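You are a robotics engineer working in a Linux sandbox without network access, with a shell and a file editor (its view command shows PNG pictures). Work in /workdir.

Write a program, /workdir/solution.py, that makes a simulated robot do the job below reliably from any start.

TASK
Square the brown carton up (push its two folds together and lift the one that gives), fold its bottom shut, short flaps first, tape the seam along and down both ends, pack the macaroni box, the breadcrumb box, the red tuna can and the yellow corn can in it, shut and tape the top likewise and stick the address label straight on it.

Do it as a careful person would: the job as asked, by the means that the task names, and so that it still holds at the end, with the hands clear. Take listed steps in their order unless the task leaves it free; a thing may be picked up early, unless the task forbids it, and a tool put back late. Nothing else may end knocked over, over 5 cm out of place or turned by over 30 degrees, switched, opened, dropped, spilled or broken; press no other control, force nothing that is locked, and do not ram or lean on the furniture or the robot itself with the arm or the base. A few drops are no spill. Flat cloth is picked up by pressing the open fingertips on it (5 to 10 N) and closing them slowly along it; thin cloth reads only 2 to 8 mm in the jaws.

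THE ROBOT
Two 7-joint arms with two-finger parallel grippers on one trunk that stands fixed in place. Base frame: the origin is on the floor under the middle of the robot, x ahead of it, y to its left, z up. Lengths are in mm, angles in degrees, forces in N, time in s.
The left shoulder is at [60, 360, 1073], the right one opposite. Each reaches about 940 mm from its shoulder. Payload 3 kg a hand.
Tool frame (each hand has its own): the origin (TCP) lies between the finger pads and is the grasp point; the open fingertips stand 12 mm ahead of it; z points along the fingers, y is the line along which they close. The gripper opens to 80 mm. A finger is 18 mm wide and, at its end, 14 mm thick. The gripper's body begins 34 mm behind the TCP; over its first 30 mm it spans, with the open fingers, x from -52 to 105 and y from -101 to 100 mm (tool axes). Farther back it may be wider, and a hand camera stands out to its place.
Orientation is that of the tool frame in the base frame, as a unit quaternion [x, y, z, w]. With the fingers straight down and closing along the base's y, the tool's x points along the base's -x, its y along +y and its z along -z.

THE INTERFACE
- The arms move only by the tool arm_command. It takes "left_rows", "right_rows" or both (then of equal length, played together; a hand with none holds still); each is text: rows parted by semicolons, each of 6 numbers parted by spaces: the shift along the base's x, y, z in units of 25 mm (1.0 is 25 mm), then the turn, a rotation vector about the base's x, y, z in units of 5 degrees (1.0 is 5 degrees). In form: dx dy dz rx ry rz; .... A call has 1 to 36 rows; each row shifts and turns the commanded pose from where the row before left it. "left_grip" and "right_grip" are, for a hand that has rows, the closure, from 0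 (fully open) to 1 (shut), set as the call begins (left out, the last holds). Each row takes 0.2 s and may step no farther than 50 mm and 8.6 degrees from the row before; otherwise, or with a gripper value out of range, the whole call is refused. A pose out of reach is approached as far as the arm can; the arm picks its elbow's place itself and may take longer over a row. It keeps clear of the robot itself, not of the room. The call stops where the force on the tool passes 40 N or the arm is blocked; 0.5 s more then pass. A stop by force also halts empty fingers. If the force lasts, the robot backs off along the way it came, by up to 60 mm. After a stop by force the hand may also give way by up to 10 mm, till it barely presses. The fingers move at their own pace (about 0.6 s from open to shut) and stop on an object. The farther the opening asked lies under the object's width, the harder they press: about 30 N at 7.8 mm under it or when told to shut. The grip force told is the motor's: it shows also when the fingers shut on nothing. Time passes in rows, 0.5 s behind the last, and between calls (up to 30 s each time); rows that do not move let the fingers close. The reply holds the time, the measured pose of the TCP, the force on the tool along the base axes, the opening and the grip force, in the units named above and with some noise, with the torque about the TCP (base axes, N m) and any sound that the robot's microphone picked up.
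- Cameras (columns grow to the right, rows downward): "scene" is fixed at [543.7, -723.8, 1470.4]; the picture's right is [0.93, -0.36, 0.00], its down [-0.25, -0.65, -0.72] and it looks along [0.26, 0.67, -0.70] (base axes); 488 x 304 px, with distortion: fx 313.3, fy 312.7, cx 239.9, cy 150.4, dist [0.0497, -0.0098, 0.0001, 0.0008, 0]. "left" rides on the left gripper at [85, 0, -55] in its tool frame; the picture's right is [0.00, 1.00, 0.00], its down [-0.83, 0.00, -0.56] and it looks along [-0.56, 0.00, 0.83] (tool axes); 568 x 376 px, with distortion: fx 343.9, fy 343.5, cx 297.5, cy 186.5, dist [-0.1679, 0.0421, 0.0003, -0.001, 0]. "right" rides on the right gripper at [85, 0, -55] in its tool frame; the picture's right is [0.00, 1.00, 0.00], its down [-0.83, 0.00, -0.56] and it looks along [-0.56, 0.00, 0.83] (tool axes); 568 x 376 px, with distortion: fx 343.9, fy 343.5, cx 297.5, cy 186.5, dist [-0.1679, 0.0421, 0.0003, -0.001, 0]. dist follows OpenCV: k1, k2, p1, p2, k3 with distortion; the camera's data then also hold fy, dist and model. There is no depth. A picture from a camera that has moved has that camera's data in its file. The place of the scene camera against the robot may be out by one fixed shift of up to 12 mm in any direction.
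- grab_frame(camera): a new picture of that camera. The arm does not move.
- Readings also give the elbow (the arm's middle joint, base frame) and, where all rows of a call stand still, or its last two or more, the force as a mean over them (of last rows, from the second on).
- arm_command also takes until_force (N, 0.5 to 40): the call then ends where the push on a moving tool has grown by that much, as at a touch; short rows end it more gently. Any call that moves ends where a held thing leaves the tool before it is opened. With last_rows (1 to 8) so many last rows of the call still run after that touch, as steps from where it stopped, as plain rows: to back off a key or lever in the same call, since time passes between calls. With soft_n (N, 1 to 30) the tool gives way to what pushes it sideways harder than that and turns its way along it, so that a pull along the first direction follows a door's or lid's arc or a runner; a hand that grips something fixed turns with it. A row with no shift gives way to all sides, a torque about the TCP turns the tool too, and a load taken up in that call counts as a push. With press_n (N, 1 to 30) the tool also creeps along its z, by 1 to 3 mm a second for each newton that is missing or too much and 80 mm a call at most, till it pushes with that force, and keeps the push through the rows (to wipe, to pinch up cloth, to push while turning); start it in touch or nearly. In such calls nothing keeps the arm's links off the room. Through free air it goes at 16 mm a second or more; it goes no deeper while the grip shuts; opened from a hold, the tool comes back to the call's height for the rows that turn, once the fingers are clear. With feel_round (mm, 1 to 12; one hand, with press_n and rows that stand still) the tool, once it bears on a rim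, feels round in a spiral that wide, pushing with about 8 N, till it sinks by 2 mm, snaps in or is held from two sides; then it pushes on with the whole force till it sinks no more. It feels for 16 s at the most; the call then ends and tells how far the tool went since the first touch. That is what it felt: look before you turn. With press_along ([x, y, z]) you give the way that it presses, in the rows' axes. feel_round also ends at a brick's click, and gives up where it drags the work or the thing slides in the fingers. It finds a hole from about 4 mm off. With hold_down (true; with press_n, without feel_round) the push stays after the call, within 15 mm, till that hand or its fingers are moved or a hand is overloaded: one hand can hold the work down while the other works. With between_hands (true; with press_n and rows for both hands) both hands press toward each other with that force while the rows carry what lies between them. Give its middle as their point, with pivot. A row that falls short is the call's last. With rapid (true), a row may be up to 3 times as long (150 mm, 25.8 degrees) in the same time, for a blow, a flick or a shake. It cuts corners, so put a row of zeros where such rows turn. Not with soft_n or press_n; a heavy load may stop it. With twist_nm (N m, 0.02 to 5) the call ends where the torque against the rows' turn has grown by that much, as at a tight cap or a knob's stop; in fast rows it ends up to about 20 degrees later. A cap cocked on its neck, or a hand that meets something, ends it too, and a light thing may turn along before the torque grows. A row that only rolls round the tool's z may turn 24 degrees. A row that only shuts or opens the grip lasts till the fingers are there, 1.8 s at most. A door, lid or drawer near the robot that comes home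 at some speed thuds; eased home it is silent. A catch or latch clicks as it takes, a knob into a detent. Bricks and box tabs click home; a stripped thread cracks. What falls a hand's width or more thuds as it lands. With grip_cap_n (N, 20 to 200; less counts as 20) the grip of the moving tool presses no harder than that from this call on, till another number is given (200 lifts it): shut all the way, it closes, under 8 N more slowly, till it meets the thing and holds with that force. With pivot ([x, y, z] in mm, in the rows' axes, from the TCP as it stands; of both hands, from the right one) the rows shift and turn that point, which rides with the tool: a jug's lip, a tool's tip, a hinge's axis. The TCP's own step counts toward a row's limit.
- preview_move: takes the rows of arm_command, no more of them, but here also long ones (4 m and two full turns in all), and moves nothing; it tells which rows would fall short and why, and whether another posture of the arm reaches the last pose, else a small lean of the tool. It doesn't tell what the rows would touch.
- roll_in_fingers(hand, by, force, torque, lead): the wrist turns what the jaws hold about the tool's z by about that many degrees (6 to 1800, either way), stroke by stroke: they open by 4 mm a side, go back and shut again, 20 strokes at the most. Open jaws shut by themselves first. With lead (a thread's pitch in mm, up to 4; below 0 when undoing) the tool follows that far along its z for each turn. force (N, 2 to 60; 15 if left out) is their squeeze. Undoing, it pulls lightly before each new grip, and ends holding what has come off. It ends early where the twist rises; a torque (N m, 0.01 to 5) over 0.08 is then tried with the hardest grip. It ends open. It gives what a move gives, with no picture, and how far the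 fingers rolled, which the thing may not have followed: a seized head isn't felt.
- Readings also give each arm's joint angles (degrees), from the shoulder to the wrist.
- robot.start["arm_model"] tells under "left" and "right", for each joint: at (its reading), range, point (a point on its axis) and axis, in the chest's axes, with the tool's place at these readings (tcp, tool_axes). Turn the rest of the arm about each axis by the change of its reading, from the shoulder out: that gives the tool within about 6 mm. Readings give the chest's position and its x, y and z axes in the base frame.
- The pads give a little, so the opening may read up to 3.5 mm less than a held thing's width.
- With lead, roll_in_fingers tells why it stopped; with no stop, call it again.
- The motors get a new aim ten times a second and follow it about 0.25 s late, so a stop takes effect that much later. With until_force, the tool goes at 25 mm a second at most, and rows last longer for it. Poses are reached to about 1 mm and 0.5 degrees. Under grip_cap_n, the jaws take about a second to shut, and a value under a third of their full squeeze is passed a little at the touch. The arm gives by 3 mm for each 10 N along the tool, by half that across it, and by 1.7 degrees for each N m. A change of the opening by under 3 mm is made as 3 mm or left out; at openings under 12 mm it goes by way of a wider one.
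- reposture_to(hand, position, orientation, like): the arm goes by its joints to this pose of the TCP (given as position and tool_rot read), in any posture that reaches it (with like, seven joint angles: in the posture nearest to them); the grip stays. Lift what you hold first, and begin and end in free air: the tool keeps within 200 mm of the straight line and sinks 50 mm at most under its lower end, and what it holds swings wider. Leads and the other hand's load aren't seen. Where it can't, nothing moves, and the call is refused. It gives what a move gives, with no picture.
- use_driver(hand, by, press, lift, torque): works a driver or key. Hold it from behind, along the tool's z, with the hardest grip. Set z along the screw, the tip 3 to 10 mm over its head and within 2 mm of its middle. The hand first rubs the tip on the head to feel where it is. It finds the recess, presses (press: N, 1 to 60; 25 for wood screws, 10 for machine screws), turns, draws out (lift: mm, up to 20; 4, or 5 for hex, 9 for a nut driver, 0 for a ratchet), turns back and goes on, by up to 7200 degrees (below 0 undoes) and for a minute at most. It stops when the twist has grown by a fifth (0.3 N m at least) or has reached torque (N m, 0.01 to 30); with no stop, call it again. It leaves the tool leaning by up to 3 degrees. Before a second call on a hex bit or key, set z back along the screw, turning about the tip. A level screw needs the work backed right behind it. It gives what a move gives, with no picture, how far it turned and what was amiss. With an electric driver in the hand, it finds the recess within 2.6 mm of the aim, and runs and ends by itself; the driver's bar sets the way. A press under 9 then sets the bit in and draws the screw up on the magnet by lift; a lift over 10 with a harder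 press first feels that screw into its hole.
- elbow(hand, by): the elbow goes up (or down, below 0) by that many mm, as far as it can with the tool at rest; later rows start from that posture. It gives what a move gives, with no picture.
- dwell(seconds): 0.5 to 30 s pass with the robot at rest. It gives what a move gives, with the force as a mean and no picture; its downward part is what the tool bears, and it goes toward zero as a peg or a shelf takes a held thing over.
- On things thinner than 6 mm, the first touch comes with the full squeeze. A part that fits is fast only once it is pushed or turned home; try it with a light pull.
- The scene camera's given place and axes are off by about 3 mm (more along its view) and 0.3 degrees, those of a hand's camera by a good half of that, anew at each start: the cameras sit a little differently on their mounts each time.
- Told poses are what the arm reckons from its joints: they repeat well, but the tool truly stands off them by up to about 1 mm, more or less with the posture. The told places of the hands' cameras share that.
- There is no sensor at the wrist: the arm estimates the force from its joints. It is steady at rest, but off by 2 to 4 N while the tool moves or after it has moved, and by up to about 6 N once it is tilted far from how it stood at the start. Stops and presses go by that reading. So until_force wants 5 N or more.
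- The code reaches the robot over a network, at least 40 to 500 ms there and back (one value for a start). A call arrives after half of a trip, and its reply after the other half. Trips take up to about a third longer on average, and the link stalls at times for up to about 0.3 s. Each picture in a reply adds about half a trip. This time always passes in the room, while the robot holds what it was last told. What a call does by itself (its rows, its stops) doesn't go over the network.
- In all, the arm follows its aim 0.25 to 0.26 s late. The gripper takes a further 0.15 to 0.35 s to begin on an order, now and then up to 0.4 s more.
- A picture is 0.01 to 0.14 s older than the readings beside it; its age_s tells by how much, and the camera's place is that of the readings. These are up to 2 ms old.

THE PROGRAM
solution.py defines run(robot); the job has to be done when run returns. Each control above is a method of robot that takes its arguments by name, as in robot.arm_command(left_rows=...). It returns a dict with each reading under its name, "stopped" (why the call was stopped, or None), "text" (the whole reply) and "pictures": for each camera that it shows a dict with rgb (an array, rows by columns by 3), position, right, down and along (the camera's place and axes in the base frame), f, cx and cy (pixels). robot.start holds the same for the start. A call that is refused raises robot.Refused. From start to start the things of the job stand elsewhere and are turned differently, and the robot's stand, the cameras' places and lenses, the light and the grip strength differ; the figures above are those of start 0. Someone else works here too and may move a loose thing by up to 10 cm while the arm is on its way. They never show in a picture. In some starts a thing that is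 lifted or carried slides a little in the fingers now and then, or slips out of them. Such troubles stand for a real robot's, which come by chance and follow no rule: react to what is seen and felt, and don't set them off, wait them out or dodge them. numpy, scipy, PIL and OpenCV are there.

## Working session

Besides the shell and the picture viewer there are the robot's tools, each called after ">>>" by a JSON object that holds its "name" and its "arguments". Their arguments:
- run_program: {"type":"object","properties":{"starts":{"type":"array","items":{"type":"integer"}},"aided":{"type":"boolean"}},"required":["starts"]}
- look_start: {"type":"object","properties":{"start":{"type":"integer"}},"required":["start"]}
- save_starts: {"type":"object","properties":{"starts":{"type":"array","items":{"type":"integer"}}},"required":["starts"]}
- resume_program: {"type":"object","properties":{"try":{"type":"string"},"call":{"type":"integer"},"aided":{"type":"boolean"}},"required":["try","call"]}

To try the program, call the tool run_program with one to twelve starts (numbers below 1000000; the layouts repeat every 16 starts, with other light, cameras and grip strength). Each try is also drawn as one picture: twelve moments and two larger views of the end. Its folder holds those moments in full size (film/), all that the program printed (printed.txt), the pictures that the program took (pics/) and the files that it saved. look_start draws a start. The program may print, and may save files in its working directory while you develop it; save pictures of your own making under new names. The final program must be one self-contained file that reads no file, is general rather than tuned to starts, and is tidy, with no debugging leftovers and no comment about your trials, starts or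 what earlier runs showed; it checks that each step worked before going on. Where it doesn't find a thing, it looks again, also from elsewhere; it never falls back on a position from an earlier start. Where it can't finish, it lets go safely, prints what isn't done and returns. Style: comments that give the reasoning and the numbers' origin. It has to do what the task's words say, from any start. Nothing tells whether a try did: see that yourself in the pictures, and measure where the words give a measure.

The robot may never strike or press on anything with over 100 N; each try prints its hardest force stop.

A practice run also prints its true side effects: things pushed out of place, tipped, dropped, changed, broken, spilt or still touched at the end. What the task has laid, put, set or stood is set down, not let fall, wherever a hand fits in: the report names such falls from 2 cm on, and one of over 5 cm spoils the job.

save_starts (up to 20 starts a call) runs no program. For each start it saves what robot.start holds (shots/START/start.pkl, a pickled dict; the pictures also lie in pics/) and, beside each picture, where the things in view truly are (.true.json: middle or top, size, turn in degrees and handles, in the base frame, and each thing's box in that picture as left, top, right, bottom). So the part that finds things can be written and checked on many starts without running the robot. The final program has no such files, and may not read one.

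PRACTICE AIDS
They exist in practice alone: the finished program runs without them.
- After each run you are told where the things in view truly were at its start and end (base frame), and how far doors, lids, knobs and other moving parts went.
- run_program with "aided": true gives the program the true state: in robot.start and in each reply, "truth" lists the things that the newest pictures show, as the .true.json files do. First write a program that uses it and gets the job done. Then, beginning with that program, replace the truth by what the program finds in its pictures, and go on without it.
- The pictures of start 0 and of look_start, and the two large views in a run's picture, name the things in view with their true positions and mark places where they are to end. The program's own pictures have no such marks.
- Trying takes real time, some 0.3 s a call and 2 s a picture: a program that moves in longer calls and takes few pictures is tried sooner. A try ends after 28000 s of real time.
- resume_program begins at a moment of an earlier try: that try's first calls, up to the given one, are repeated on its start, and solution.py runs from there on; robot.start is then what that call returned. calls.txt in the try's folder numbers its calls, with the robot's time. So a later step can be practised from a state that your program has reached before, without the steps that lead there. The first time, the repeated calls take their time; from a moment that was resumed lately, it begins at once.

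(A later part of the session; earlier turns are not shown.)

```bash
cd /workdir && ls && wc -l src/*.py && cat dev/b && diff -r /tmp/src_bak_1320 src | head -300
```

```text
dev
pics
runs
shots
solution.py
src
start0
  324 src/a_base.py
   82 src/b_model.py
  217 src/c_sight.py
  182 src/d_find.py
 1000 src/j_job.py
   12 src/z_main.py
 1817 total
#!/usr/bin/env python3
"""b exp.py [run mark]: build solution.py from src/*.py (not z_main) + hooks + experiment"""
import sys,glob,pickle
s=''.join(open(f).read()+'\n\n' for f in sorted(glob.glob('/workdir/src/[a-y]*.py')))+open('/workdir/dev/hooks.py').read()+open('/workdir/dev/stubs.py').read()
if len(sys.argv)>2:
    d=glob.glob("/workdir/runs/%03d_start%s"%(int(sys.argv[2].split("_")[0]),(sys.argv[2].split("_")+["*"])[1]))[0]; ck=open(d+'/ck_%s.pkl'%sys.argv[3],'rb').read()
    s+='\n_CK=%r\n_MARK=%r\n'%(ck,sys.argv[3])
    for l in open(d+'/log.txt'):
        if l.startswith('MARK '+sys.argv[3]+' '): print(d.split('/')[-1],l.strip())
else: s+='\n_CK=None\n_MARK=None\n'
s+=open('/workdir/dev/'+sys.argv[1]).read()
compile(s,'solution.py','exec'); open('/workdir/solution.py','w').write(s)
diff -r /tmp/src_bak_1320/b_model.py src/b_model.py
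11a12,13
> ROLL = vec(126, 26.4, 0)        # the middle of the roll of tape, 55 in radius
> ROLLER = vec(236, -34, 0)       # and of the roller that presses the tape on, 12 in radius
diff -r /tmp/src_bak_1320/c_sight.py src/c_sight.py
144,145c144,145
< def disc(x, y, radius, z):
<     return np.array([vec(x, y, c) + radius * heading(a) for a in range(0, 360, 15) for c in z])
---
> def disc(middle, radius, z):
>     return np.array([middle + c * Z + radius * heading(a) for a in range(0, 360, 15) for c in z])
diff -r /tmp/src_bak_1320/d_find.py src/d_find.py
64c64
<         part, colours, yaws, behind = disc(0, 0, width / 2, (0, height)), ['metal'], [0], 0.4 * width
---
>         part, colours, yaws, behind = disc(vec(0, 0, 0), width / 2, (0, height)), ['metal'], [0], 0.4 * width
82c82
<         return [box(*HANDLE), disc(126, 26.4, hub, (27.5, 28.5))]
---
>         return [box(*HANDLE), disc(ROLL, hub, (27.5, 28.5))]
93c93
<     parts = [box(*HANDLE), disc(126, 26, 55, (-24, 24)), disc(236, -34, 12, (-25, 25)), plate]
---
>     parts = [box(*HANDLE), disc(ROLL, 55, (-24, 24)), disc(ROLLER, 12, (-25, 25)), plate]
108a109
>     gun.axes = gun.rot @ turn(Y, gun.pitch) @ turn(X, gun.roll)
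diff -r /tmp/src_bak_1320/j_job.py src/j_job.py
117c117
<         self.things['tape roll'] = Block(self.gun.moved(126, 26, -29), (110, 110, 58), cylinder=True)
---
>         self.things['tape roll'] = Block(self.gun.moved(*ROLL - 29 * Z), (110, 110, 58), cylinder=True)
415c415
<         for seconds in (10, 20, 30):
---
>         for seconds in (20, 25, 30):
511a512,513
>         if hands.pose(L)[0][1] - hands.pose(R)[0][1] < hands.aim[L][0][1] - hands.aim[R][0][1] + 3:
>             raise Slipped('the carton was no longer between the hands')
519a522
>         self.check_carton(0, 0)
524d526
<         self.check_carton(0, 0)
695c697
<         for _ in range(5):
---
>         for _ in range(6):
708,710c710,711
<         axes = gun.rot @ turn(Y, gun.pitch) @ turn(X, gun.roll)
<         top = gun.origin + axes @ vec(126, 26, 0) + 52 * Z
<         start, end = ((top + by * heading(azimuth(-axes[:, 2])), leaning(180 + wrapped(gun.yaw, 180))) for by in (-60, 50))
---
>         top, way = gun.origin + gun.axes @ ROLL + 52 * Z, heading(azimuth(-gun.axes[:, 2]))
>         start, end = ((top + by * way, leaning(180 + wrapped(gun.yaw, 180))) for by in (-60, 50))
713a715,726
>     def slide_gun(self, gun):
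>         """Slide a gun that lies too near the carton, or too far out, back to its place by the top of the roll."""
>         hands, top = self.hands, Frame(gun.origin + gun.axes @ ROLL + 26 * Z)
>         touches = (top.tip((0, 0, 0), *way) for way in ((-90, 0), (-90, 0, -20), (-45, 30), (0, 45)))
>         touch = next(filter(self.fits_on_gun, touches), None)
>         if touch is None:
>             raise Trouble('the tape gun lies out of reach')
>         hands.travel({R: shifted(touch, 25 * Z)}, self.safe_height(), gaps={R: 0})
>         if hands.meets(R, shifted(touch, -25 * Z), force=8):
>             hands.shift(R, -5 * Z)
>             hands.shift(R, (self.gun_home.point(*ROLL) - top.origin) * (1, 1, 0), step=3)
> 
727c740
<             raise Trouble('the tape gun lies out of reach')
---
>             return self.slide_gun(gun)
758,759c771,772
<         """The hand's pose for the gun's roller, which is 236 mm ahead of the handle's middle and 34 mm to its
<         side. The handle is tilted up from the level toward the robot; the hand is twisted on by itself."""
---
>         """The hand's pose that puts the gun's roller at this place over the seam. The handle is tilted up
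>         from the level toward the robot; the hand is twisted on by itself."""
761c774
<         return (self.carton.point(x, 0, up) - gun @ vec(GUN_GRIP - 236, -34, 0),
---
>         return (self.carton.point(x, 0, up) - gun @ vec(GUN_GRIP - ROLLER[0], ROLLER[1], 0),
765c778
<         """Run the gun's roller (12 mm in radius) up the far end, along the seam and down the near end. The
---
>         """Run the gun's roller up the far end, along the seam and down the near end. The
799a813
>         self.check_carton(0, 0)
804d817
<         self.check_carton(0, 0)
805a819
>         self.check_carton(-45, 0)
```

```bash
cd /workdir && sed -i 's/for seconds in (20, 25, 30):/for seconds in (10, 20, 30):/' src/j_job.py && cat src/a_base.py
```

```text
from contextlib import contextmanager, suppress
from itertools import chain, islice, product

import cv2
import numpy as np
from scipy.spatial.transform import Rotation

X, Y, Z = np.eye(3)
L, R = 'left', 'right'
SIDE = {L: 1, R: -1}
CAMERA = np.array([85, 0, -55.0])       # in the tool's axes
SHOULDER = {h: np.array([60, 360 * SIDE[h], 1073.0]) for h in (L, R)}


def vec(*a):
    return np.array(a, float)


def unit(v):
    v = np.asarray(v, float)
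    return v / np.linalg.norm(v)


def sind(a):
    return np.sin(np.radians(a))


def cosd(a):
    return np.cos(np.radians(a))


def heading(a):
    """The level unit vector at a degrees from the base's x."""
    return vec(cosd(a), sind(a), 0)


def azimuth(v):
    return np.degrees(np.arctan2(v[1], v[0]))


def wrapped(a, period=360):
    return (a + period / 2) % period - period / 2


def turn(axis, degrees):
    return Rotation.from_rotvec(unit(axis) * np.radians(degrees)).as_matrix()


def turn_between(a, b):
    """The rotation vector, in degrees, that takes orientation a to b."""
    return np.degrees(Rotation.from_matrix(b @ a.T).as_rotvec())


def leaning(camera, lean=0, roll=0):
    """The tool pointing down, with its camera on the side of this azimuth.

    lean swings the fingers toward the camera's side, which raises the camera; roll then turns the tool
    about that level direction, which raises one finger over the other.
    """
    x = heading(camera)
    y = np.cross(-Z, x)
    return turn(x, roll) @ turn(y, lean) @ np.column_stack([x, y, -Z])


def backed(pose, by):
    """The pose drawn back along the fingers."""
    return pose[0] - by * pose[1][:, 2], pose[1]


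def shifted(pose, by):
    return pose[0] + by, pose[1]


class Frame:
    """Upright axes at some place."""

    def __init__(self, origin, yaw=0.0):
        self.origin, self.yaw, self.rot = np.array(origin, float), yaw, turn(Z, yaw)

    def point(self, x, y, z):
        return self.origin + self.rot @ vec(x, y, z)

    def moved(self, x, y, z, yaw=0):
        return Frame(self.point(x, y, z), self.yaw + yaw)

    def tip(self, point, camera, lean=0, roll=0, edge=0):
        """The pose with the fingertips at this point: their middle, or their edge toward (1) or away
        from (-1) the camera. They stand 12 mm ahead of the TCP and are 18 mm wide."""
        rot = leaning(self.yaw + camera, lean, roll)
        return self.point(*point) - 12 * rot[:, 2] - 9 * edge * rot[:, 0], rot


class Trouble(Exception):
    """A step could not be done."""


class Stopped(Trouble):
    """The robot ended a move early."""


class Slipped(Trouble):
    """A thing has left the fingers."""


class Arm:
    """Kinematics of one arm, from the model that the robot gives."""

    def __init__(self, start, hand):
        model = start['arm_model'][hand]
        chest = np.array(start['chest position'])
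        self.at = np.array(model['at'], float)
        self.low, self.high = (np.array(model['range'], float) + [4, -4]).T
        self.low[3] = max(self.low[3], 30)      # short of the stretched elbow
        self.points = np.array(model['point']) + chest
        self.axes = np.array([unit(a) for a in model['axis']])
        self.tcp = np.array(model['tcp']) + chest
        self.rot = Rotation.from_matrix(np.array(model['tool_axes']).T).as_matrix()

    def forward(self, q):
        steps = Rotation.from_rotvec(self.axes * np.radians(q - self.at)[:, None]).as_matrix()
        rot, shift, points, axes = np.eye(3), np.zeros(3), [], []
        for point, axis, step in zip(self.points, self.axes, steps):
            points.append(rot @ point + shift)
            axes.append(rot @ axis)
            shift = shift + rot @ (point - step @ point)
            rot = rot @ step
        return rot @ self.tcp + shift, rot @ self.rot, np.array(points), np.array(axes)

    def solve(self, p, rot, q):
        """Joint angles for a pose, searched from q, and how far (mm) they miss it."""
        q = np.clip(np.array(q, float), self.low, self.high)
        for _ in range(40):
            here, here_rot, points, axes = self.forward(q)
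            error = np.r_[(p - here) / 300, np.radians(turn_between(here_rot, rot))]
            if np.linalg.norm(error) < 1e-3:
                break
            jacobian = np.vstack([np.cross(axes, here - points).T / 300, axes.T])
            free = np.ones(7)
            for _ in range(3):
                j = jacobian * free
                dq = np.degrees(j.T @ np.linalg.solve(j @ j.T + 1e-3 * np.eye(6), error))
                held = ((q <= self.low) & (dq < 0)) | ((q >= self.high) & (dq > 0))
                if not held.any():
                    break
                free[held] = 0
            q = np.clip(q + dq * min(1, 20 / max(1e-9, abs(dq).max())), self.low, self.high)
        return q, 300 * np.linalg.norm(error)


class Hands:
    """The robot, commanded by absolute poses instead of rows."""

    def __init__(self, robot):
        self.robot = robot
        self.last = robot.start
        self.arms = {h: Arm(robot.start, h) for h in (L, R)}
        self.aim = {h: self.pose(h) for h in (L, R)}
        self.holds = {}             # by hand: the width of what it holds, and the pose that puts it back
        self.heard = ''

    def call(self, name, **arguments):
        reply = getattr(self.robot, name)(**arguments)
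        if 'left_position' in reply:
            self.last = reply
        self.heard += ' '.join(line for line in reply['text'].split('\n') if line.startswith('heard'))
        return reply

    def pose(self, hand):
        rot = Rotation.from_quat(self.last[hand + '_tool_rot']).as_matrix()
        return np.array(self.last[hand + '_position'], float), rot

    def force(self, hand):
        return np.array(self.last[hand + '_contact_force'], float)

    def gap(self, hand):
        return self.last[hand + '_finger_gap']

    def joints(self, hand):
        return np.array(self.last[hand + '_joint angles'], float)

    def follow(self, ways, step=45, swing=8, gaps=None, **options):
        """Play lists of poses, {hand: [(position, orientation), ...]}, together.

        step (mm) and swing (degrees) are the most per row of 0.2 s.
        """
        rows, ends = {h: [] for h in ways}, {h: [] for h in ways}
        at = {h: self.aim[h] for h in ways}
        for i in range(max(len(way) for way in ways.values())):
            legs = {}
            for h, way in ways.items():
                p, rot = way[min(i, len(way) - 1)]
                legs[h] = (p - at[h][0], turn_between(at[h][1], rot))
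            n = max(max(np.linalg.norm(d) / step, np.linalg.norm(r) / swing) for d, r in legs.values())
            n = max(1, int(np.ceil(n - 1e-6)))
            for h, (d, r) in legs.items():
                for _ in range(n):
                    rows[h].append(' '.join('%.4f' % v for v in np.r_[d / n / 25, r / n / 5]))
                    at[h] = (at[h][0] + d / n, Rotation.from_rotvec(np.radians(r / n)).as_matrix() @ at[h][1])
                    ends[h].append(at[h])
        for h, gap in (gaps or {}).items():
            options[h + '_grip'] = 1 - gap / 80
            self.holds.pop(h, None)
        count = len(next(iter(rows.values())))
        for first in range(0, count, 36):
            reply = self.call('arm_command', **{h + '_rows': '; '.join(rows[h][first:first + 36]) for h in ways},
                              **options)
            for h in ways:
                self.aim[h] = ends[h][min(first + 36, count) - 1]
            # 40 N, the most that the arm pushes with, bend it by less than this.
            short = any(np.linalg.norm(self.pose(h)[0] - self.aim[h][0]) > 25 or
                        np.linalg.norm(turn_between(self.pose(h)[1], self.aim[h][1])) > 10 for h in ways)
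            empty = [h for h, (width, _) in self.holds.items() if self.gap(h) < width - 8]
            if reply['stopped'] or short or empty:
                self.settle((L, R) if reply['stopped'] else ways)       # a stop also ends the other hand's push
                if empty:
                    del self.holds[empty[0]]
                    raise Slipped('it slipped out of the fingers')
                raise Stopped(reply['stopped'] or 'a pose was out of reach')

    def settle(self, hands):
        """Count the next rows from where the hands are, so that small errors don't add up."""
        for h in hands:
            self.aim[h] = self.pose(h)

    def move(self, hand, *poses, gap=None, **options):
        self.follow({hand: poses}, gaps=None if gap is None else {hand: gap}, **options)

    def shift(self, hand, by, **options):
        self.move(hand, shifted(self.aim[hand], by), **options)

    def meets(self, hand, *poses, force=10, **options):
        """Move slowly, and tell whether the hand met something on the way and stopped there."""
        try:
            self.move(hand, *poses, until_force=force, **options)
        except Stopped:
            return True
        return False

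    def grip(self, hand, gap, **options):
        self.shift(hand, np.zeros(3), gap=gap, **options)
        return self.gap(hand)

    def take_hold(self, hand, pose, width, back=None):
        """Go the last bit to a grasp and shut the fingers. Tell whether they hold a thing this wide. If the
        job has to be given up, the thing is put down at the pose back, or else where it was taken."""
        if self.meets(hand, pose) or not -5 < self.grip(hand, 0) - width < width / 5:
            return False
        self.holds[hand] = width, back or pose
        return True

    def put(self, hand, pose, over, gap):
        """Carry what the hand holds to this pose, lower it until it stands, and open the fingers."""
        self.travel({hand: shifted(pose, 25 * Z)}, over)
        self.meets(hand, pose, force=7)
        self.grip(hand, gap)

    def wait(self, seconds):
        self.call('dwell', seconds=seconds)

    def travel(self, goals, over, gaps=None):
        """Take hands through free air to poses: up to the height over, across, and down.

        The last joint can't go all round, so the tool's turn about the vertical is counted out in full
        instead of being taken the shortest way.
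        """
        spans = {}
        for h, (p, rot) in goals.items():
            self.unwind(h, 75)
            here, here_rot = self.aim[h]
            spans[h] = (self.unwound(h, here, here_rot, 180 + SIDE[h] * self.joints(h)[6]),
                        self.unwound(h, p, rot, 180 - SIDE[h] * 45))
        count = 1 + int(max(np.linalg.norm(b - a) for a, b in spans.values()) / 8)
        ways = {}
        for h, (a, b) in spans.items():
            first, last = (self.raised(h, pose, over) for pose in (self.aim[h], goals[h]))
            ways[h] = []
            for t in np.linspace(0, 1, count + 1):
                *swing, camera = a + t * (b - a)
                rot = Rotation.from_rotvec(np.radians([*swing, 0])).as_matrix() @ leaning(camera)
                ways[h].append((first + t * (last - first), rot))
            ways[h].append(goals[h])
        self.follow(ways, step=48, swing=8.4, gaps=gaps)
        self.settle(goals)

    def raised(self, hand, pose, height):
        """The place at this height over a pose, drawn in toward the shoulder where the arm is too short."""
        p, rot = pose
        if p[2] >= height:
            return p
        places = [vec(p[0], p[1], height) - by * heading(azimuth(p - SHOULDER[hand])) for by in range(0, 100, 15)]
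        return next((place for place in places if self.reaches(hand, (place, rot))), places[0])

    def unwound(self, hand, p, rot, near):
        """The fingers' swing from straight down (about x and y) and the camera's azimuth, the latter
        within half a turn of near, which is counted from the direction in which the arm reaches."""
        axis = np.cross(-Z, rot[:, 2])
        sine = np.linalg.norm(axis)
        swing = axis / max(sine, 1e-9) * np.arctan2(sine, -rot[2, 2])
        camera = azimuth(Rotation.from_rotvec(-swing).apply(rot[:, 0]))
        near += azimuth(p - SHOULDER[hand])
        return vec(*np.degrees(swing[:2]), near + wrapped(camera - near))

    def posture(self, hand, pose):
        """Joint angles for a pose with the elbow up, and how far they miss it."""
        p, rot = pose
        reach = azimuth(p - SHOULDER[hand])
        last = SIDE[hand] * (self.unwound(hand, p, rot, 180 - SIDE[hand] * 45)[2] - reach - 180)
        return self.arms[hand].solve(p, rot, vec(-SIDE[hand] * reach, 50, 0, 80, 0, 50, last))

    def reaches(self, hand, pose):
        return self.posture(hand, pose)[1] < 1

    def unwind(self, hand, limit):
        """With the upper arm upright, joints 1 and 3 can wind up against each other until one of them
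        meets its end. Past the limit this undoes that, high up, since the hand swings wide meanwhile."""
        if abs(self.joints(hand)[2]) > limit:
            p, rot = pose = self.raised(hand, self.aim[hand], 1100), self.aim[hand][1]
            with suppress(Stopped):
                self.move(hand, pose)
            with suppress(self.robot.Refused):
                self.call('reposture_to', hand=hand, position=p.tolist(),
                          orientation=Rotation.from_matrix(rot).as_quat().tolist(),
                          like=self.posture(hand, pose)[0].tolist())
            self.settle([hand])
```

```bash
cd /workdir && cat src/b_model.py src/c_sight.py src/d_find.py src/z_main.py
```

```text
# Sizes in mm, measured on the things themselves.
TABLE = 750.0                   # the table top's height
LENGTH, WIDTH, FLAP = 220, 150, 75      # the carton's inside, and the length of its flaps
CARD = 3.4                      # the card's thickness
WALL = 101                      # from hinge to hinge; the short flaps' hinges lie a card's thickness lower
UPENDED_RIM = TABLE + 177       # the long flaps' hinges while the carton stands on its open top flaps
UPRIGHT_RIM = TABLE + 104.5     # and while it stands on its taped bottom
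LABEL = (114, 76)
FEEDER_TOP = TABLE + 75
GUN_AXIS = TABLE + 29           # the middle of the tape gun's handle as it lies
HANDLE = (-58.6, 67.2), (-10.3, 10.3), (-18, 18)        # its extent from there, x toward the roll
ROLL = vec(126, 26.4, 0)        # the middle of the roll of tape, 55 in radius
ROLLER = vec(236, -34, 0)       # and of the roller that presses the tape on, 12 in radius

MACARONI, BREADCRUMBS, TUNA, CORN = 'macaroni box', 'breadcrumb box', 'tuna can', 'corn can'
BOXES, CANS = (BREADCRUMBS, MACARONI), (TUNA, CORN)
SIZES = {MACARONI: (110, 54, 40), BREADCRUMBS: (90, 50, 34), TUNA: (55, 55, 38), CORN: (55, 55, 42)}
COLOURS = {MACARONI: 'blue', BREADCRUMBS: 'orange', TUNA: 'red', CORN: 'yellow'}


def on_flap(angle, radius, off=CARD):
    """The point on a flap's outer face, as (outward, up) from its hinge; angle is 0 upright, 90 shut."""
    return off * cosd(angle) - radius * sind(angle), off * sind(angle) + radius * cosd(angle)


class Block(Frame):
    """An upright box or cylinder, with its axes at the middle of its foot."""

    def __init__(self, frame, size, cylinder=False):
        super().__init__(frame.origin, frame.yaw)
        self.size, self.cylinder = size, cylinder

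    def at(self, frame):
        return Block(frame, self.size, self.cylinder)

    def turned_from(self, other):
        return 0 if self.cylinder else wrapped(self.yaw - other.yaw, 180)

    def outline(self):
        """Points round its foot and its top."""
        length, width, height = self.size
        if self.cylinder:
            ring = [heading(a) * width / 2 for a in range(0, 360, 10)]
        else:
            ring = [vec(*p, 0) * (length, width, 0) for t in np.linspace(-0.5, 0.5, 6)
                    for p in ((t, -0.5), (t, 0.5), (-0.5, t), (0.5, t))]
        return np.vstack([ring, ring + height * Z]) @ self.rot.T + self.origin

    def distance(self, points):
        """Roughly how far the nearest of these points lies outside it."""
        x, y, z = ((points - self.origin) @ self.rot).T
        length, width, height = self.size
        aside = np.hypot(x, y) - width / 2 if self.cylinder else np.maximum(abs(x) - length / 2, abs(y) - width / 2)
        return np.maximum(aside, abs(z - height / 2) - height / 2).min()

    def grasp(self, camera, lean, roll, depth, along=0):
        """The pose with the fingertips this far below its top, and this far from its middle toward the
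        camera's side. What bears is the pads' last 10 mm, whose middle is 7 mm ahead of the TCP."""
        rot = leaning(camera, lean, roll)
        return self.origin + (self.size[2] - depth + 5) * Z + along * heading(camera) - 7 * rot[:, 2], rot


def open_carton(rim):
    """The upright carton as Blocks, with its long flaps spread by 50 degrees."""
    flaps = {'flaps at %d' % up: Block(rim.moved(0, 0, up - 8), (LENGTH, WIDTH + 2.4 * up, 20)) for up in (15, 30, 45)}
    return {'carton': Block(rim.moved(0, 0, -WALL - CARD), (LENGTH + 10, WIDTH + 8, WALL + FLAP)), **flaps}


def hand_parts(gap):
    """The hand as boxes: ranges of the tool's x and y, and of the distance behind the fingertips."""
    fingers = [((-9, 9), sorted((s * gap / 2, s * (gap / 2 + thick))), d)
               for s in (-1, 1) for thick, d in ((14, (0, 18)), (24, (25, 46)))]
    body, camera, bracket, wrist = (((-24, 24), (-101, 101), (46, 105)), ((64, 106), (-21, 21), (46, 88)),
                                    ((-52, 31), (-18, 18), (62, 102)), ((-44, 44), (-44, 44), (115, 200)))
    return fingers + [body, camera, bracket, wrist]


def hand_points(pose, gap):
    """Points through the whole hand, less than 25 mm apart."""
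    grids = [np.meshgrid(*(np.linspace(a, b, 2 + int((b - a) / 25)) for a, b in part)) for part in hand_parts(gap)]
    x, y, d = np.hstack([np.reshape(grid, (3, -1)) for grid in grids])
    return np.column_stack([x, y, 12 - d]) @ pose[1].T + pose[0]
class View:
    """One picture: its camera, and which of its pixels have which colour."""

    def __init__(self, picture, tint, hands):
        """tint is the table's tones in this camera; hands are the (pose, gap) of those that may hide things."""
        self.position = np.array(picture['position'])
        self.axes = np.array([picture[axis] for axis in ('right', 'down', 'along')])
        self.matrix = np.array([[picture['f'], 0, picture['cx']], [0, picture['fy'], picture['cy']], [0, 0, 1]])
        self.dist = np.array(picture['dist'], float)
        self.rgb = picture['rgb'].astype(np.float32)
        self.open = np.ones(self.rgb.shape[:2], np.uint8)
        for (p, rot), gap in hands:
            for (x0, x1), (y0, y1), (d0, d1) in hand_parts(gap):
                part = box((x0 - 2, x1 + 2), (y0 - 3, y1 + 3), (6 - d1, 13 - d0)) @ rot.T + p
                if self.ideal(part)[1].min() > 20:
                    cv2.fillConvexPoly(self.open, cv2.convexHull(self.project(part).astype(np.int32)), 0)

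        # Against white, the table has red and blue of -0.14 and -0.09; card has 0.24 and -0.30, the floor
        # 0.09 and -0.10, tape 0.4 and -0.6. The limits lie between such neighbours.
        red, blue, light = self.tones(picture)
        dazzling = (self.rgb.max(2) > 245) & (np.hypot(red, blue) < 0.12)       # clipped, so without any tint
        red, blue = red - tint[0] - 0.14, blue - tint[1] - 0.09
        self.warmth = red - blue
        table = (red < -0.07) & (blue < 0.02) & (blue > -0.3)
        brown = (red > 0.12) & (blue < -0.2)
        self.masks = {'table': table, 'not table': ~table, 'brown': brown,
                      'metal': ~table & ~(brown & (red < 0.33) & (blue > -0.42)),
                      'blue': blue > 0.12, 'orange': (red > 0.33) & (blue < -0.75),
                      'red': (red > 0.4) & (blue > -0.3), 'yellow': (red > 0) & (red < 0.3) & (blue < -0.6),
                      'grey': (abs(self.warmth) < 0.25) & (light > tint[2] - 1),
                      'white': dazzling | (abs(red) < 0.07) & (abs(blue) < 0.12) & (light > tint[2] - 0.5)}
        for colour in ('blue', 'orange', 'white'):      # closed over the print on them
            self.masks[colour] = cv2.morphologyEx(np.uint8(self.masks[colour]), cv2.MORPH_CLOSE, np.ones((5, 5)))

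    @staticmethod
    def tones(picture):
        """Logarithms of red over green and of blue over green, which shade leaves alone, and of green."""
        r, g, b = np.log(cv2.GaussianBlur(picture['rgb'].astype(np.float32), (0, 0), 0.8) + 4).transpose(2, 0, 1)
        return r - g, b - g, g

    @staticmethod
    def tint(picture):
        """The table's tones: it is the least red of all that isn't blue."""
        red, blue, light = View.tones(picture)
        table = (blue < 0.12) & (blue - red < 0.25) & (light > np.median(light) - 0.7)
        table &= red < np.percentile(red[table], 8) + 0.05
        return [np.median(tone[table]) for tone in (red, blue, light)]

    def ideal(self, points):
        """Places in a picture without distortion, in focal lengths, and depths."""
        local = (points - self.position) @ self.axes.T
        return local[..., :2] / np.maximum(local[..., 2:], 1), local[..., 2]

    def project(self, points):
        x, y = np.moveaxis(self.ideal(points)[0], -1, 0)
        k1, k2, p1, p2, k3 = self.dist
        r2 = np.minimum(x * x + y * y, 1.5)         # the lens's formula only holds up to the picture's corners
        gain = 1 + r2 * (k1 + r2 * (k2 + r2 * k3)) + 2 * (p1 * y + p2 * x) * (r2 < 1.5)
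        bent = np.stack([x * gain + p2 * r2, y * gain + p1 * r2], -1)
        return np.clip(bent * self.matrix.diagonal()[:2] + self.matrix[:2, 2], -9999, 9999)

    def rays(self, pixels):
        ideal = cv2.undistortPoints(np.array([pixels], float), self.matrix, self.dist).reshape(-1, 2)
        return np.column_stack([ideal, np.ones(len(ideal))]) @ self.axes

    def on_level(self, pixel, z):
        ray = self.rays([pixel])[0]
        return self.position + ray * (z - self.position[2]) / min(ray[2], -0.01)

    @staticmethod
    def sample(image, pixels):
        """The image's values at a table of pixels; 0 outside it."""
        return cv2.remap(np.float32(image), np.float32(pixels), None, cv2.INTER_LINEAR)

    def finger(self, pose, side, gap):
        """Where an open finger's dark pad seems to meet its light back, and where its tip seems to end: y
        and z on the face that it turns to the camera, as if the fingers stood 80 mm apart."""
        def patch(ys, zs):
            points = np.stack(np.broadcast_arrays(9, side * (ys[:, None] + gap / 2 - 40), zs), -1)
            return np.log(self.sample(self.rgb, self.project(points @ pose[1].T + pose[0])) + 10)

        ys, zs = np.arange(43, 57, 0.1), np.arange(3, 16, 0.1)
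        light = patch(ys, np.arange(-1, 4, 0.3)).mean((1, 2))
        y = ys[3 + np.argmax(light[6:] - light[:-6])]
        colours = patch(y + np.arange(-6, 4, 0.3), zs)
        return y, zs[3 + np.argmax(np.median(np.linalg.norm(colours[:, 6:] - colours[:, :-6], axis=2), 0))]

    def spots(self, colour, z):
        """Where patches of a colour lie, if they are at this height; the largest first."""
        mask = cv2.morphologyEx(np.uint8(self.masks[colour]) & self.open, cv2.MORPH_OPEN, np.ones((2, 2)))
        _, _, stats, middles = cv2.connectedComponentsWithStats(mask)
        return [self.on_level(middles[i], z) for i in 1 + np.argsort(-stats[1:, 4]) if stats[i, 4] > 15]

    def silhouette(self, parts):
        """Points about 5 px apart on the outline of convex parts, as weights of the parts' corners, and
        the outline's outward normals there."""
        corners = np.vstack(parts)
        ideal, pick = np.float32(self.ideal(corners)[0] * self.matrix[0, 0]), np.eye(len(corners))
        weights, steps, first = [], [], 0
        covered = np.zeros(self.open.shape, np.uint8)
        for part in parts:
            hull = first + cv2.convexHull(ideal[first:first + len(part)], returnPoints=False)[:, 0]
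            ring = []
            for a, b in zip(hull, np.roll(hull, -1)):
                count = 1 + int(min(np.linalg.norm(ideal[b] - ideal[a]) / 5, 150))
                edge = [pick[a] + (pick[b] - pick[a]) * (i + 0.5) / count for i in range(count)]
                ring += [pick[a], *edge]
                weights += edge
                steps += [(pick[b] - pick[a]) / 100] * count
            cv2.fillPoly(covered, [np.int32(self.project(ring @ corners).round())], 1)
            first += len(part)
        weights = np.array(weights)
        pixels = self.project(weights @ corners)
        normals = (self.project((weights + steps) @ corners) - pixels)[:, ::-1] * (1, -1)
        normals /= np.linalg.norm(normals, axis=1, keepdims=True) + 1e-9
        keep = (self.sample(covered, [pixels + 3 * normals])[0] < 0.5) & (self.sample(self.open, [pixels])[0] > 0.9)
        return weights[keep], pixels[keep], normals[keep]

    def edges(self, colours, pixels, normals, reach):
        """For each point, how far along its normal the nearest end of one of these colours lies, whether
        there is one within reach, and whether the colour is there just inside the point."""
        offsets = np.arange(-reach - 3, reach + 4)
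        lines = pixels[:, None] + offsets[:, None] * normals[:, None]
        profiles = np.array([self.sample(self.masks[colour], lines) for colour in colours])
        windows = np.lib.stride_tricks.sliding_window_view
        steps = (windows(profiles, 7, -1) @ vec(1, 1, 1, 0, -1, -1, -1) / 3).max(0)
        steps *= windows(self.sample(self.open, lines), 7, -1).min(-1)
        best = (steps - 0.25 * abs(offsets[3:-3]) / reach).argmax(1)
        # A mask ends early or late in a blurred edge; the true one lies half way between the colours.
        across = offsets[3 + best][:, None] + np.arange(-3, 3.1, 0.5)
        shades = self.sample(self.rgb, pixels[:, None] + across[..., None] * normals[:, None])
        contrast = shades[:, :1] - shades[:, -1:]
        inner = ((shades - shades[:, -1:]) * contrast).sum(-1) / ((contrast ** 2).sum(-1) + 1)
        edge = across[:, 0] + 0.5 * inner.clip(0, 1).sum(1) - 0.25
        within = pixels[:, None] - np.arange(2, 6)[:, None] * normals[:, None]
        filled = np.max([self.sample(self.masks[colour], within) for colour in colours], (0, 2)) > 0.5
        return edge, steps[np.arange(len(best)), best] > 0.6, filled


def box(x, y, z):
    return np.array([(a, b, c) for a in x for b in y for c in z], float)


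def disc(middle, radius, z):
    return np.array([middle + c * Z + radius * heading(a) for a in range(0, 360, 15) for c in z])


class Fit:
    """A shape, moved about on its level until its outline lies on the edges of its colours.

    shape(*extras) gives convex parts in its own axes; extras are (expected value, spread).
    """

    def __init__(self, views, shape, colours, guess, extras=(), reaches=(24, 12, 6, 4)):
        self.views, self.shape, self.colours, self.z = views, shape, colours, guess.origin[2]
        expected, spreads = np.array([(guess.origin[0], 30), (guess.origin[1], 30), (guess.yaw, 20), *extras]).T
        self.values = expected
        for reach in reaches:
            matches = self.match(reach)
            for _ in range(3):
                # Gauss-Newton steps, in which far-off matches count for little.
                misses = self.misses(self.values, matches)
                slopes = np.array([self.misses(self.values + step, matches) - misses
                                   for step in 0.1 * np.eye(len(expected))]) / 0.1
                weighted = slopes / (1 + (4 * misses / reach) ** 2)
                self.values = self.values - np.linalg.solve(weighted @ slopes.T + np.diag(spreads ** -2),
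                                                            weighted @ misses + (self.values - expected) / spreads ** 2)
        self.match(2)
        self.frame, self.extras = self.place(self.values), self.values[3:]

    def place(self, values):
        return Frame((values[0], values[1], self.z), values[2])

    def parts(self, values):
        frame = self.place(values)
        return [part @ frame.rot.T + frame.origin for part in self.shape(*values[3:])]

    def match(self, reach):
        """Pair the outline with edges. Of the outline in view, the share edged has an edge near it, and
        the share filled has the colour inside it."""
        matches, counts = [], np.zeros(3)
        for view in self.views:
            weights, pixels, normals = view.silhouette(self.parts(self.values))
            if len(pixels):
                edge, found, filled = view.edges(self.colours, pixels, normals, reach)
                matches.append((view, weights[found], normals[found], (pixels + edge[:, None] * normals)[found]))
                counts += len(found), found.sum(), filled.sum()
        self.points = counts[0]
        self.edged, self.filled = counts[1:] / max(counts[0], 30)
        return matches

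    def misses(self, values, matches):
        corners = np.vstack(self.parts(values))
        return np.concatenate([[]] + [((view.project(weights @ corners) - goals) * normals).sum(1)
                                      for view, weights, normals, goals in matches])


class Eyes:
    """The hands' cameras. Each sits up to 4 mm off its told place, which its own fingers show."""

    def __init__(self):
        self.tints, self.fingers = {}, {L: [], R: []}

    def view(self, picture, camera, hands):
        hands = {h: (hands.pose(h), hands.gap(h)) for h in (L, R)}
        if camera not in self.tints:
            self.tints[camera] = View.tint(picture)
        view = View(picture, self.tints[camera], hands.values())
        if camera in hands:
            pose, gap = hands[camera]
            if gap > 78:
                self.fingers[camera].append([view.finger(pose, side, gap) for side in (1, -1)])
            (left, _), (right, _) = np.median(self.fingers[camera], 0)
            seen = vec(9, (left - right) / 2, np.median(np.array(self.fingers[camera])[..., 1]))
            # With the camera in its told place, the pads end at y = 49.4 and z = 9.9.
            view.position += pose[1] @ (vec(9, 0, 9.9) - CAMERA - 2 * 49.4 / (left + right) * (seen - CAMERA))
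        return view
class NotSeen(Trouble):
    """The pictures don't show a thing, or not in the state that was expected."""


def best_fit(what, views, shape, colours, guesses, extras=(), least=0.55):
    """The best Fit from these first guesses; one that leaves no doubt ends the search."""
    best = None
    for guess in guesses:
        fit = Fit(views, shape, colours, guess, extras)
        if fit.filled > 0.75 and fit.edged > (best.edged if best else least):
            best = fit
            if fit.edged > (1 + least) / 2:
                break
    if best is None:
        raise NotSeen('did not see ' + what)
    return best


def patches(views, colour, z, level, yaws, behind=0):
    """Guesses from the patches of a colour that would lie over the table at the height z. Where the
    colour is on a thing's side, its middle lies some way behind the patch."""
    for view in views:
        for spot in [spot for spot in view.spots(colour, z) if 450 < spot[0] < 1020 and abs(spot[1]) < 800][:6]:
            x, y, _ = spot + behind * heading(azimuth(spot - view.position))
            yield from (Frame((x, y, level), yaw) for yaw in yaws)


def around(guess):
    """The guess, then places up to 100 mm from it."""
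    return [guess] + [guess.moved(*by * heading(a), yaw) for by, yaw in ((40, 0), (40, 20), (40, -20), (85, 0))
                      for a in range(0, 360, 60)]


def see_table(views):
    """The x of the table's near edge and the y of its left edge."""
    xs, ys = np.arange(400, 950), np.arange(600, -500, -1)
    plan = np.stack(np.broadcast_arrays(xs[:, None], ys, TABLE), -1)

    def green(view):
        seen = view.sample(view.masks['table'] * view.open, view.project(plan)) > 0.5
        return cv2.morphologyEx(np.uint8(seen), cv2.MORPH_OPEN, np.ones((9, 9))) > 0

    # The camera that is farthest ahead sees least of the table's front, which has the same colour.
    near, left = (green(max(views, key=lambda view: view.position[axis])) for axis in (0, 1))
    if min(near.mean(), left.mean()) < 0.03:
        raise NotSeen('did not see the table')
    # Things hide parts of the edges, so the outer quarter of the readings counts.
    return np.percentile(xs[near.argmax(0)[near.any(0)]], 25), np.percentile(ys[left.argmax(1)[left.any(1)]], 75)


def see_flat(views, guess=None):
    """The middle of the flat carton, y toward its left fold. Each layer has one long and one short wall."""
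    wall, reach, fold = WALL / 2, WALL / 2 + FLAP, (LENGTH + WIDTH) / 2
    parts = [box((-reach, reach), (-32, fold - 3), (0, CARD)), box((-reach, reach), (3 - fold, 32), (8.5, 12)),
             box((CARD - reach, reach - CARD), (3 - fold, fold - 3), (3, 8)), box((-wall, wall), (-fold, fold), (3, 8))]
    guesses = chain([guess] if guess else [], patches(views, 'brown', TABLE + 10, TABLE, (0, -20, 20)),
                    around(guess) if guess else [])
    return best_fit('the flat carton', views, lambda: parts, ['brown'], guesses).frame


def see_goods(views, name, guess=None):
    length, width, height = SIZES[name]
    if name in CANS:
        part, colours, yaws, behind = disc(vec(0, 0, 0), width / 2, (0, height)), ['metal'], [0], 0.4 * width
    else:
        part = box((-length / 2, length / 2), (-width / 2, width / 2), (0, height))
        colours, yaws, behind = [COLOURS[name], 'not table'], [0, 90, 45, 135], 0     # glare can wash its colour out
    # It may be hidden in some of the pictures; then the others have to do, one by one.
    for some in [views] + [[view] for view in views if len(views) > 1]:
        guesses = patches(some, COLOURS[name], TABLE + height / 2, TABLE, yaws, behind)
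        if guess:
            guesses = chain([guess], (spot for spot in guesses if np.linalg.norm(spot.origin - guess.origin) < 160))
        with suppress(NotSeen):
            return Block(best_fit(name, some, lambda: [part], colours, guesses).frame, SIZES[name], name in CANS)
    raise NotSeen('did not see the ' + name)


def see_gun(views, guess=None):
    """The tape gun by its red handle and hub: the handle's middle, x toward the roll. The handle alone
    would fit either way round, so a gun that has been seen before is only looked for about that way."""
    def shape(hub):
        return [box(*HANDLE), disc(ROLL, hub, (27.5, 28.5))]

    yaws = guess.yaw + np.array([0, -30, 30]) if guess else range(0, 360, 30)
    guesses = chain([guess] if guess else [], patches(views, 'red', GUN_AXIS + 10, GUN_AXIS, yaws))
    return best_fit('the tape gun', views, shape, ['red'], guesses, [(36.5, 1)], least=0.7).frame


def see_fallen_gun(views):
    """The tape gun however it lies: its handle's middle, with the gun's pitch and its roll about the handle.
    The red handle is found first; then the whole outline tells which way round the rest lies."""
    plate = np.array([(x, y, z) for x, y in ((48, -15), (48, 32), (150, 32), (240, -27), (240, -42)) for z in (-29, -27)])
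    parts = [box(*HANDLE), disc(ROLL, 55, (-24, 24)), disc(ROLLER, 12, (-25, 25)), plate]

    def posed(parts):
        return lambda rise, pitch, roll: [part @ (turn(Y, pitch) @ turn(X, roll)).T + rise * Z for part in parts]

    if len(views) < 2:
        raise NotSeen('one picture does not show how high the tape gun lies')
    guesses = patches(views, 'red', GUN_AXIS + 20, GUN_AXIS, range(0, 180, 30))
    handle = best_fit('the tape gun', views, posed([box((-58, 58), (-13, 13), (-13, 13))]), ['red'], guesses,
                      [(10, 20), (0, 10), (0, 20)]).frame
    fit = max((Fit(views, posed(parts), ['red', 'not table'], handle.moved(0, 0, 0, yaw), [(10, 20), (0, 10), (roll, 10)])
               for yaw in (0, 180) for roll in (0, 90, 180, -90)), key=lambda fit: fit.edged * fit.filled)
    if fit.edged * fit.filled < 0.4:
        raise NotSeen('did not see how the tape gun lies')
    gun = fit.frame.moved(0, 0, fit.extras[0])
    gun.pitch, gun.roll = fit.extras[1], wrapped(fit.extras[2])
    gun.axes = gun.rot @ turn(Y, gun.pitch) @ turn(X, gun.roll)
    return gun


def see_label(views, guess=None):
    """The middle of the label's near end, x along it."""
    length, width = LABEL
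    level = guess.origin[2] if guess else FEEDER_TOP
    guesses = chain([guess] if guess else [],
                    (middle.moved(-length / 2, 0, 0) for middle in patches(views, 'white', level, level, (0, -25, 25))))
    return best_fit('the label', views, lambda: [box((-1, length), (-width / 2, width / 2), (0, 0.1))], ['white'],
                    guesses, least=0.7).frame


def see_tube(views, guess):
    """The squared carton on its side: the middle of its top, and its shear in degrees short of square."""
    def shape(shear):
        x, y = WALL / 2 + FLAP, LENGTH / 2
        parts = [box((-x, x), (2 - y, y - 2), (-WIDTH - 2 * CARD, 0)),
                 box((CARD - x, x - CARD), (-y - CARD, y + CARD), (2 - WIDTH - CARD, -2 - CARD))]
        return [part - np.outer(part[:, 2] + WIDTH / 2 + CARD, Y) * sind(shear) for part in parts]

    fit = best_fit('the squared carton', views, shape, ['brown'], around(guess), [(0, 10)])
    fit.frame.shear = fit.extras[0]
    return fit.frame


def see_carton(views, guess, long_flaps, short_flaps):
    """The standing carton, with its upper flaps at about these angles (the short ones may differ: far, near).
    Gives the middle of its rim, x along the seam, and the right long flap's angle."""
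    def flap(angle, half_width, hinge, outward, down):
        section = [on_flap(angle, radius, off) for radius in (0, FLAP) for off in (-CARD / 2, CARD / 2)]
        return np.array([(hinge + CARD / 2 + out) * outward + side * half_width * np.cross(Z, outward) +
                         (up - CARD / 2 - down) * Z for out, up in section for side in (-1, 1)])

    def shape(left, right, far, near, shear):
        x, y = LENGTH / 2 + CARD - 1, WIDTH / 2 + CARD - 1      # the creases take the corners off
        parts = [box((-x, x), (-y, y), (TABLE - guess.origin[2], -CARD)),
                 flap(left, LENGTH / 2 - 3, WIDTH / 2, Y, 0), flap(right, LENGTH / 2 - 3, WIDTH / 2, -Y, 0),
                 flap(far, WIDTH / 2 - 3, LENGTH / 2, X, CARD), flap(near, WIDTH / 2 - 3, LENGTH / 2, -X, CARD)]
        return [part + np.outer(part[:, 1], X) * sind(shear) for part in parts]

    extras = [(long_flaps, 10)] * 2 + [(angle, 10) for angle in np.broadcast_to(short_flaps, 2)] + [(0, 2)]
    fit = best_fit('the carton as it should stand', views, shape, ['brown'], around(guess), extras)
    # The outline doesn't show how far a flap is pushed in, only how far it stands out.
    if abs(np.minimum(fit.extras[:2], 90) - long_flaps).max() > 22:
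        raise NotSeen('the long flaps stand at %.0f and %.0f degrees' % tuple(fit.extras[:2]))
    fit.frame.right_flap = fit.extras[1]
    return fit.frame


def shows_tape(views, carton):
    """Whether tape lies all along the seam and down both ends. It is warmer in tone than the card on
    either side of it by 0.3 or more, except where it glares, so the best view of each place counts."""
    end = LENGTH / 2 + CARD
    places = [(x, 0, Z) for x in range(-100, 101, 25)] + [(s * end, z, s * X) for s in (-1, 1) for z in (-12, -25, -35)]

    def contrast(view, x, z, normal):
        points = np.array([[carton.point(x, side * y, z) for y in (4, 8, 12, 36, 42, 48) for side in (-1, 1)]])
        pixels = view.project(points)
        if unit(view.position - points[0, 0]) @ carton.rot @ normal < 0.2 or view.sample(view.open, pixels).min() < 0.9:
            return 0
        warmth = view.sample(view.warmth, pixels)[0]
        return np.median(warmth[:6]) - np.median(warmth[6:])

    return all(max(contrast(view, *place) for view in views) > 0.15 for place in places)


def area_inside(view, carton, colour, height):
    """How many square mm of a colour show inside the open carton, this far over its floor."""
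    xs, ys = np.arange(-LENGTH / 2, LENGTH / 2), np.arange(-WIDTH / 2, WIDTH / 2)
    plan = np.stack(np.broadcast_arrays(xs[:, None], ys, height - WALL), -1) @ carton.rot.T + carton.origin
    seen = view.sample(view.masks[colour] * view.open, view.project(plan)) > 0.5
    return cv2.morphologyEx(np.uint8(seen), cv2.MORPH_OPEN, np.ones((7, 7))).sum()      # without specks and print
def run(robot):
    job = Job(robot)
    steps = job.steps()
    for done, (name, step) in enumerate(steps):
        try:
            step()
        except (Trouble, robot.Refused) as trouble:
            job.let_go()
            print('Could not %s: %s.' % (name, trouble))
            print('Not done: %s.' % '; '.join(name for name, _ in steps[done:]))
            return
    print('The carton is packed, taped and labelled.')
```

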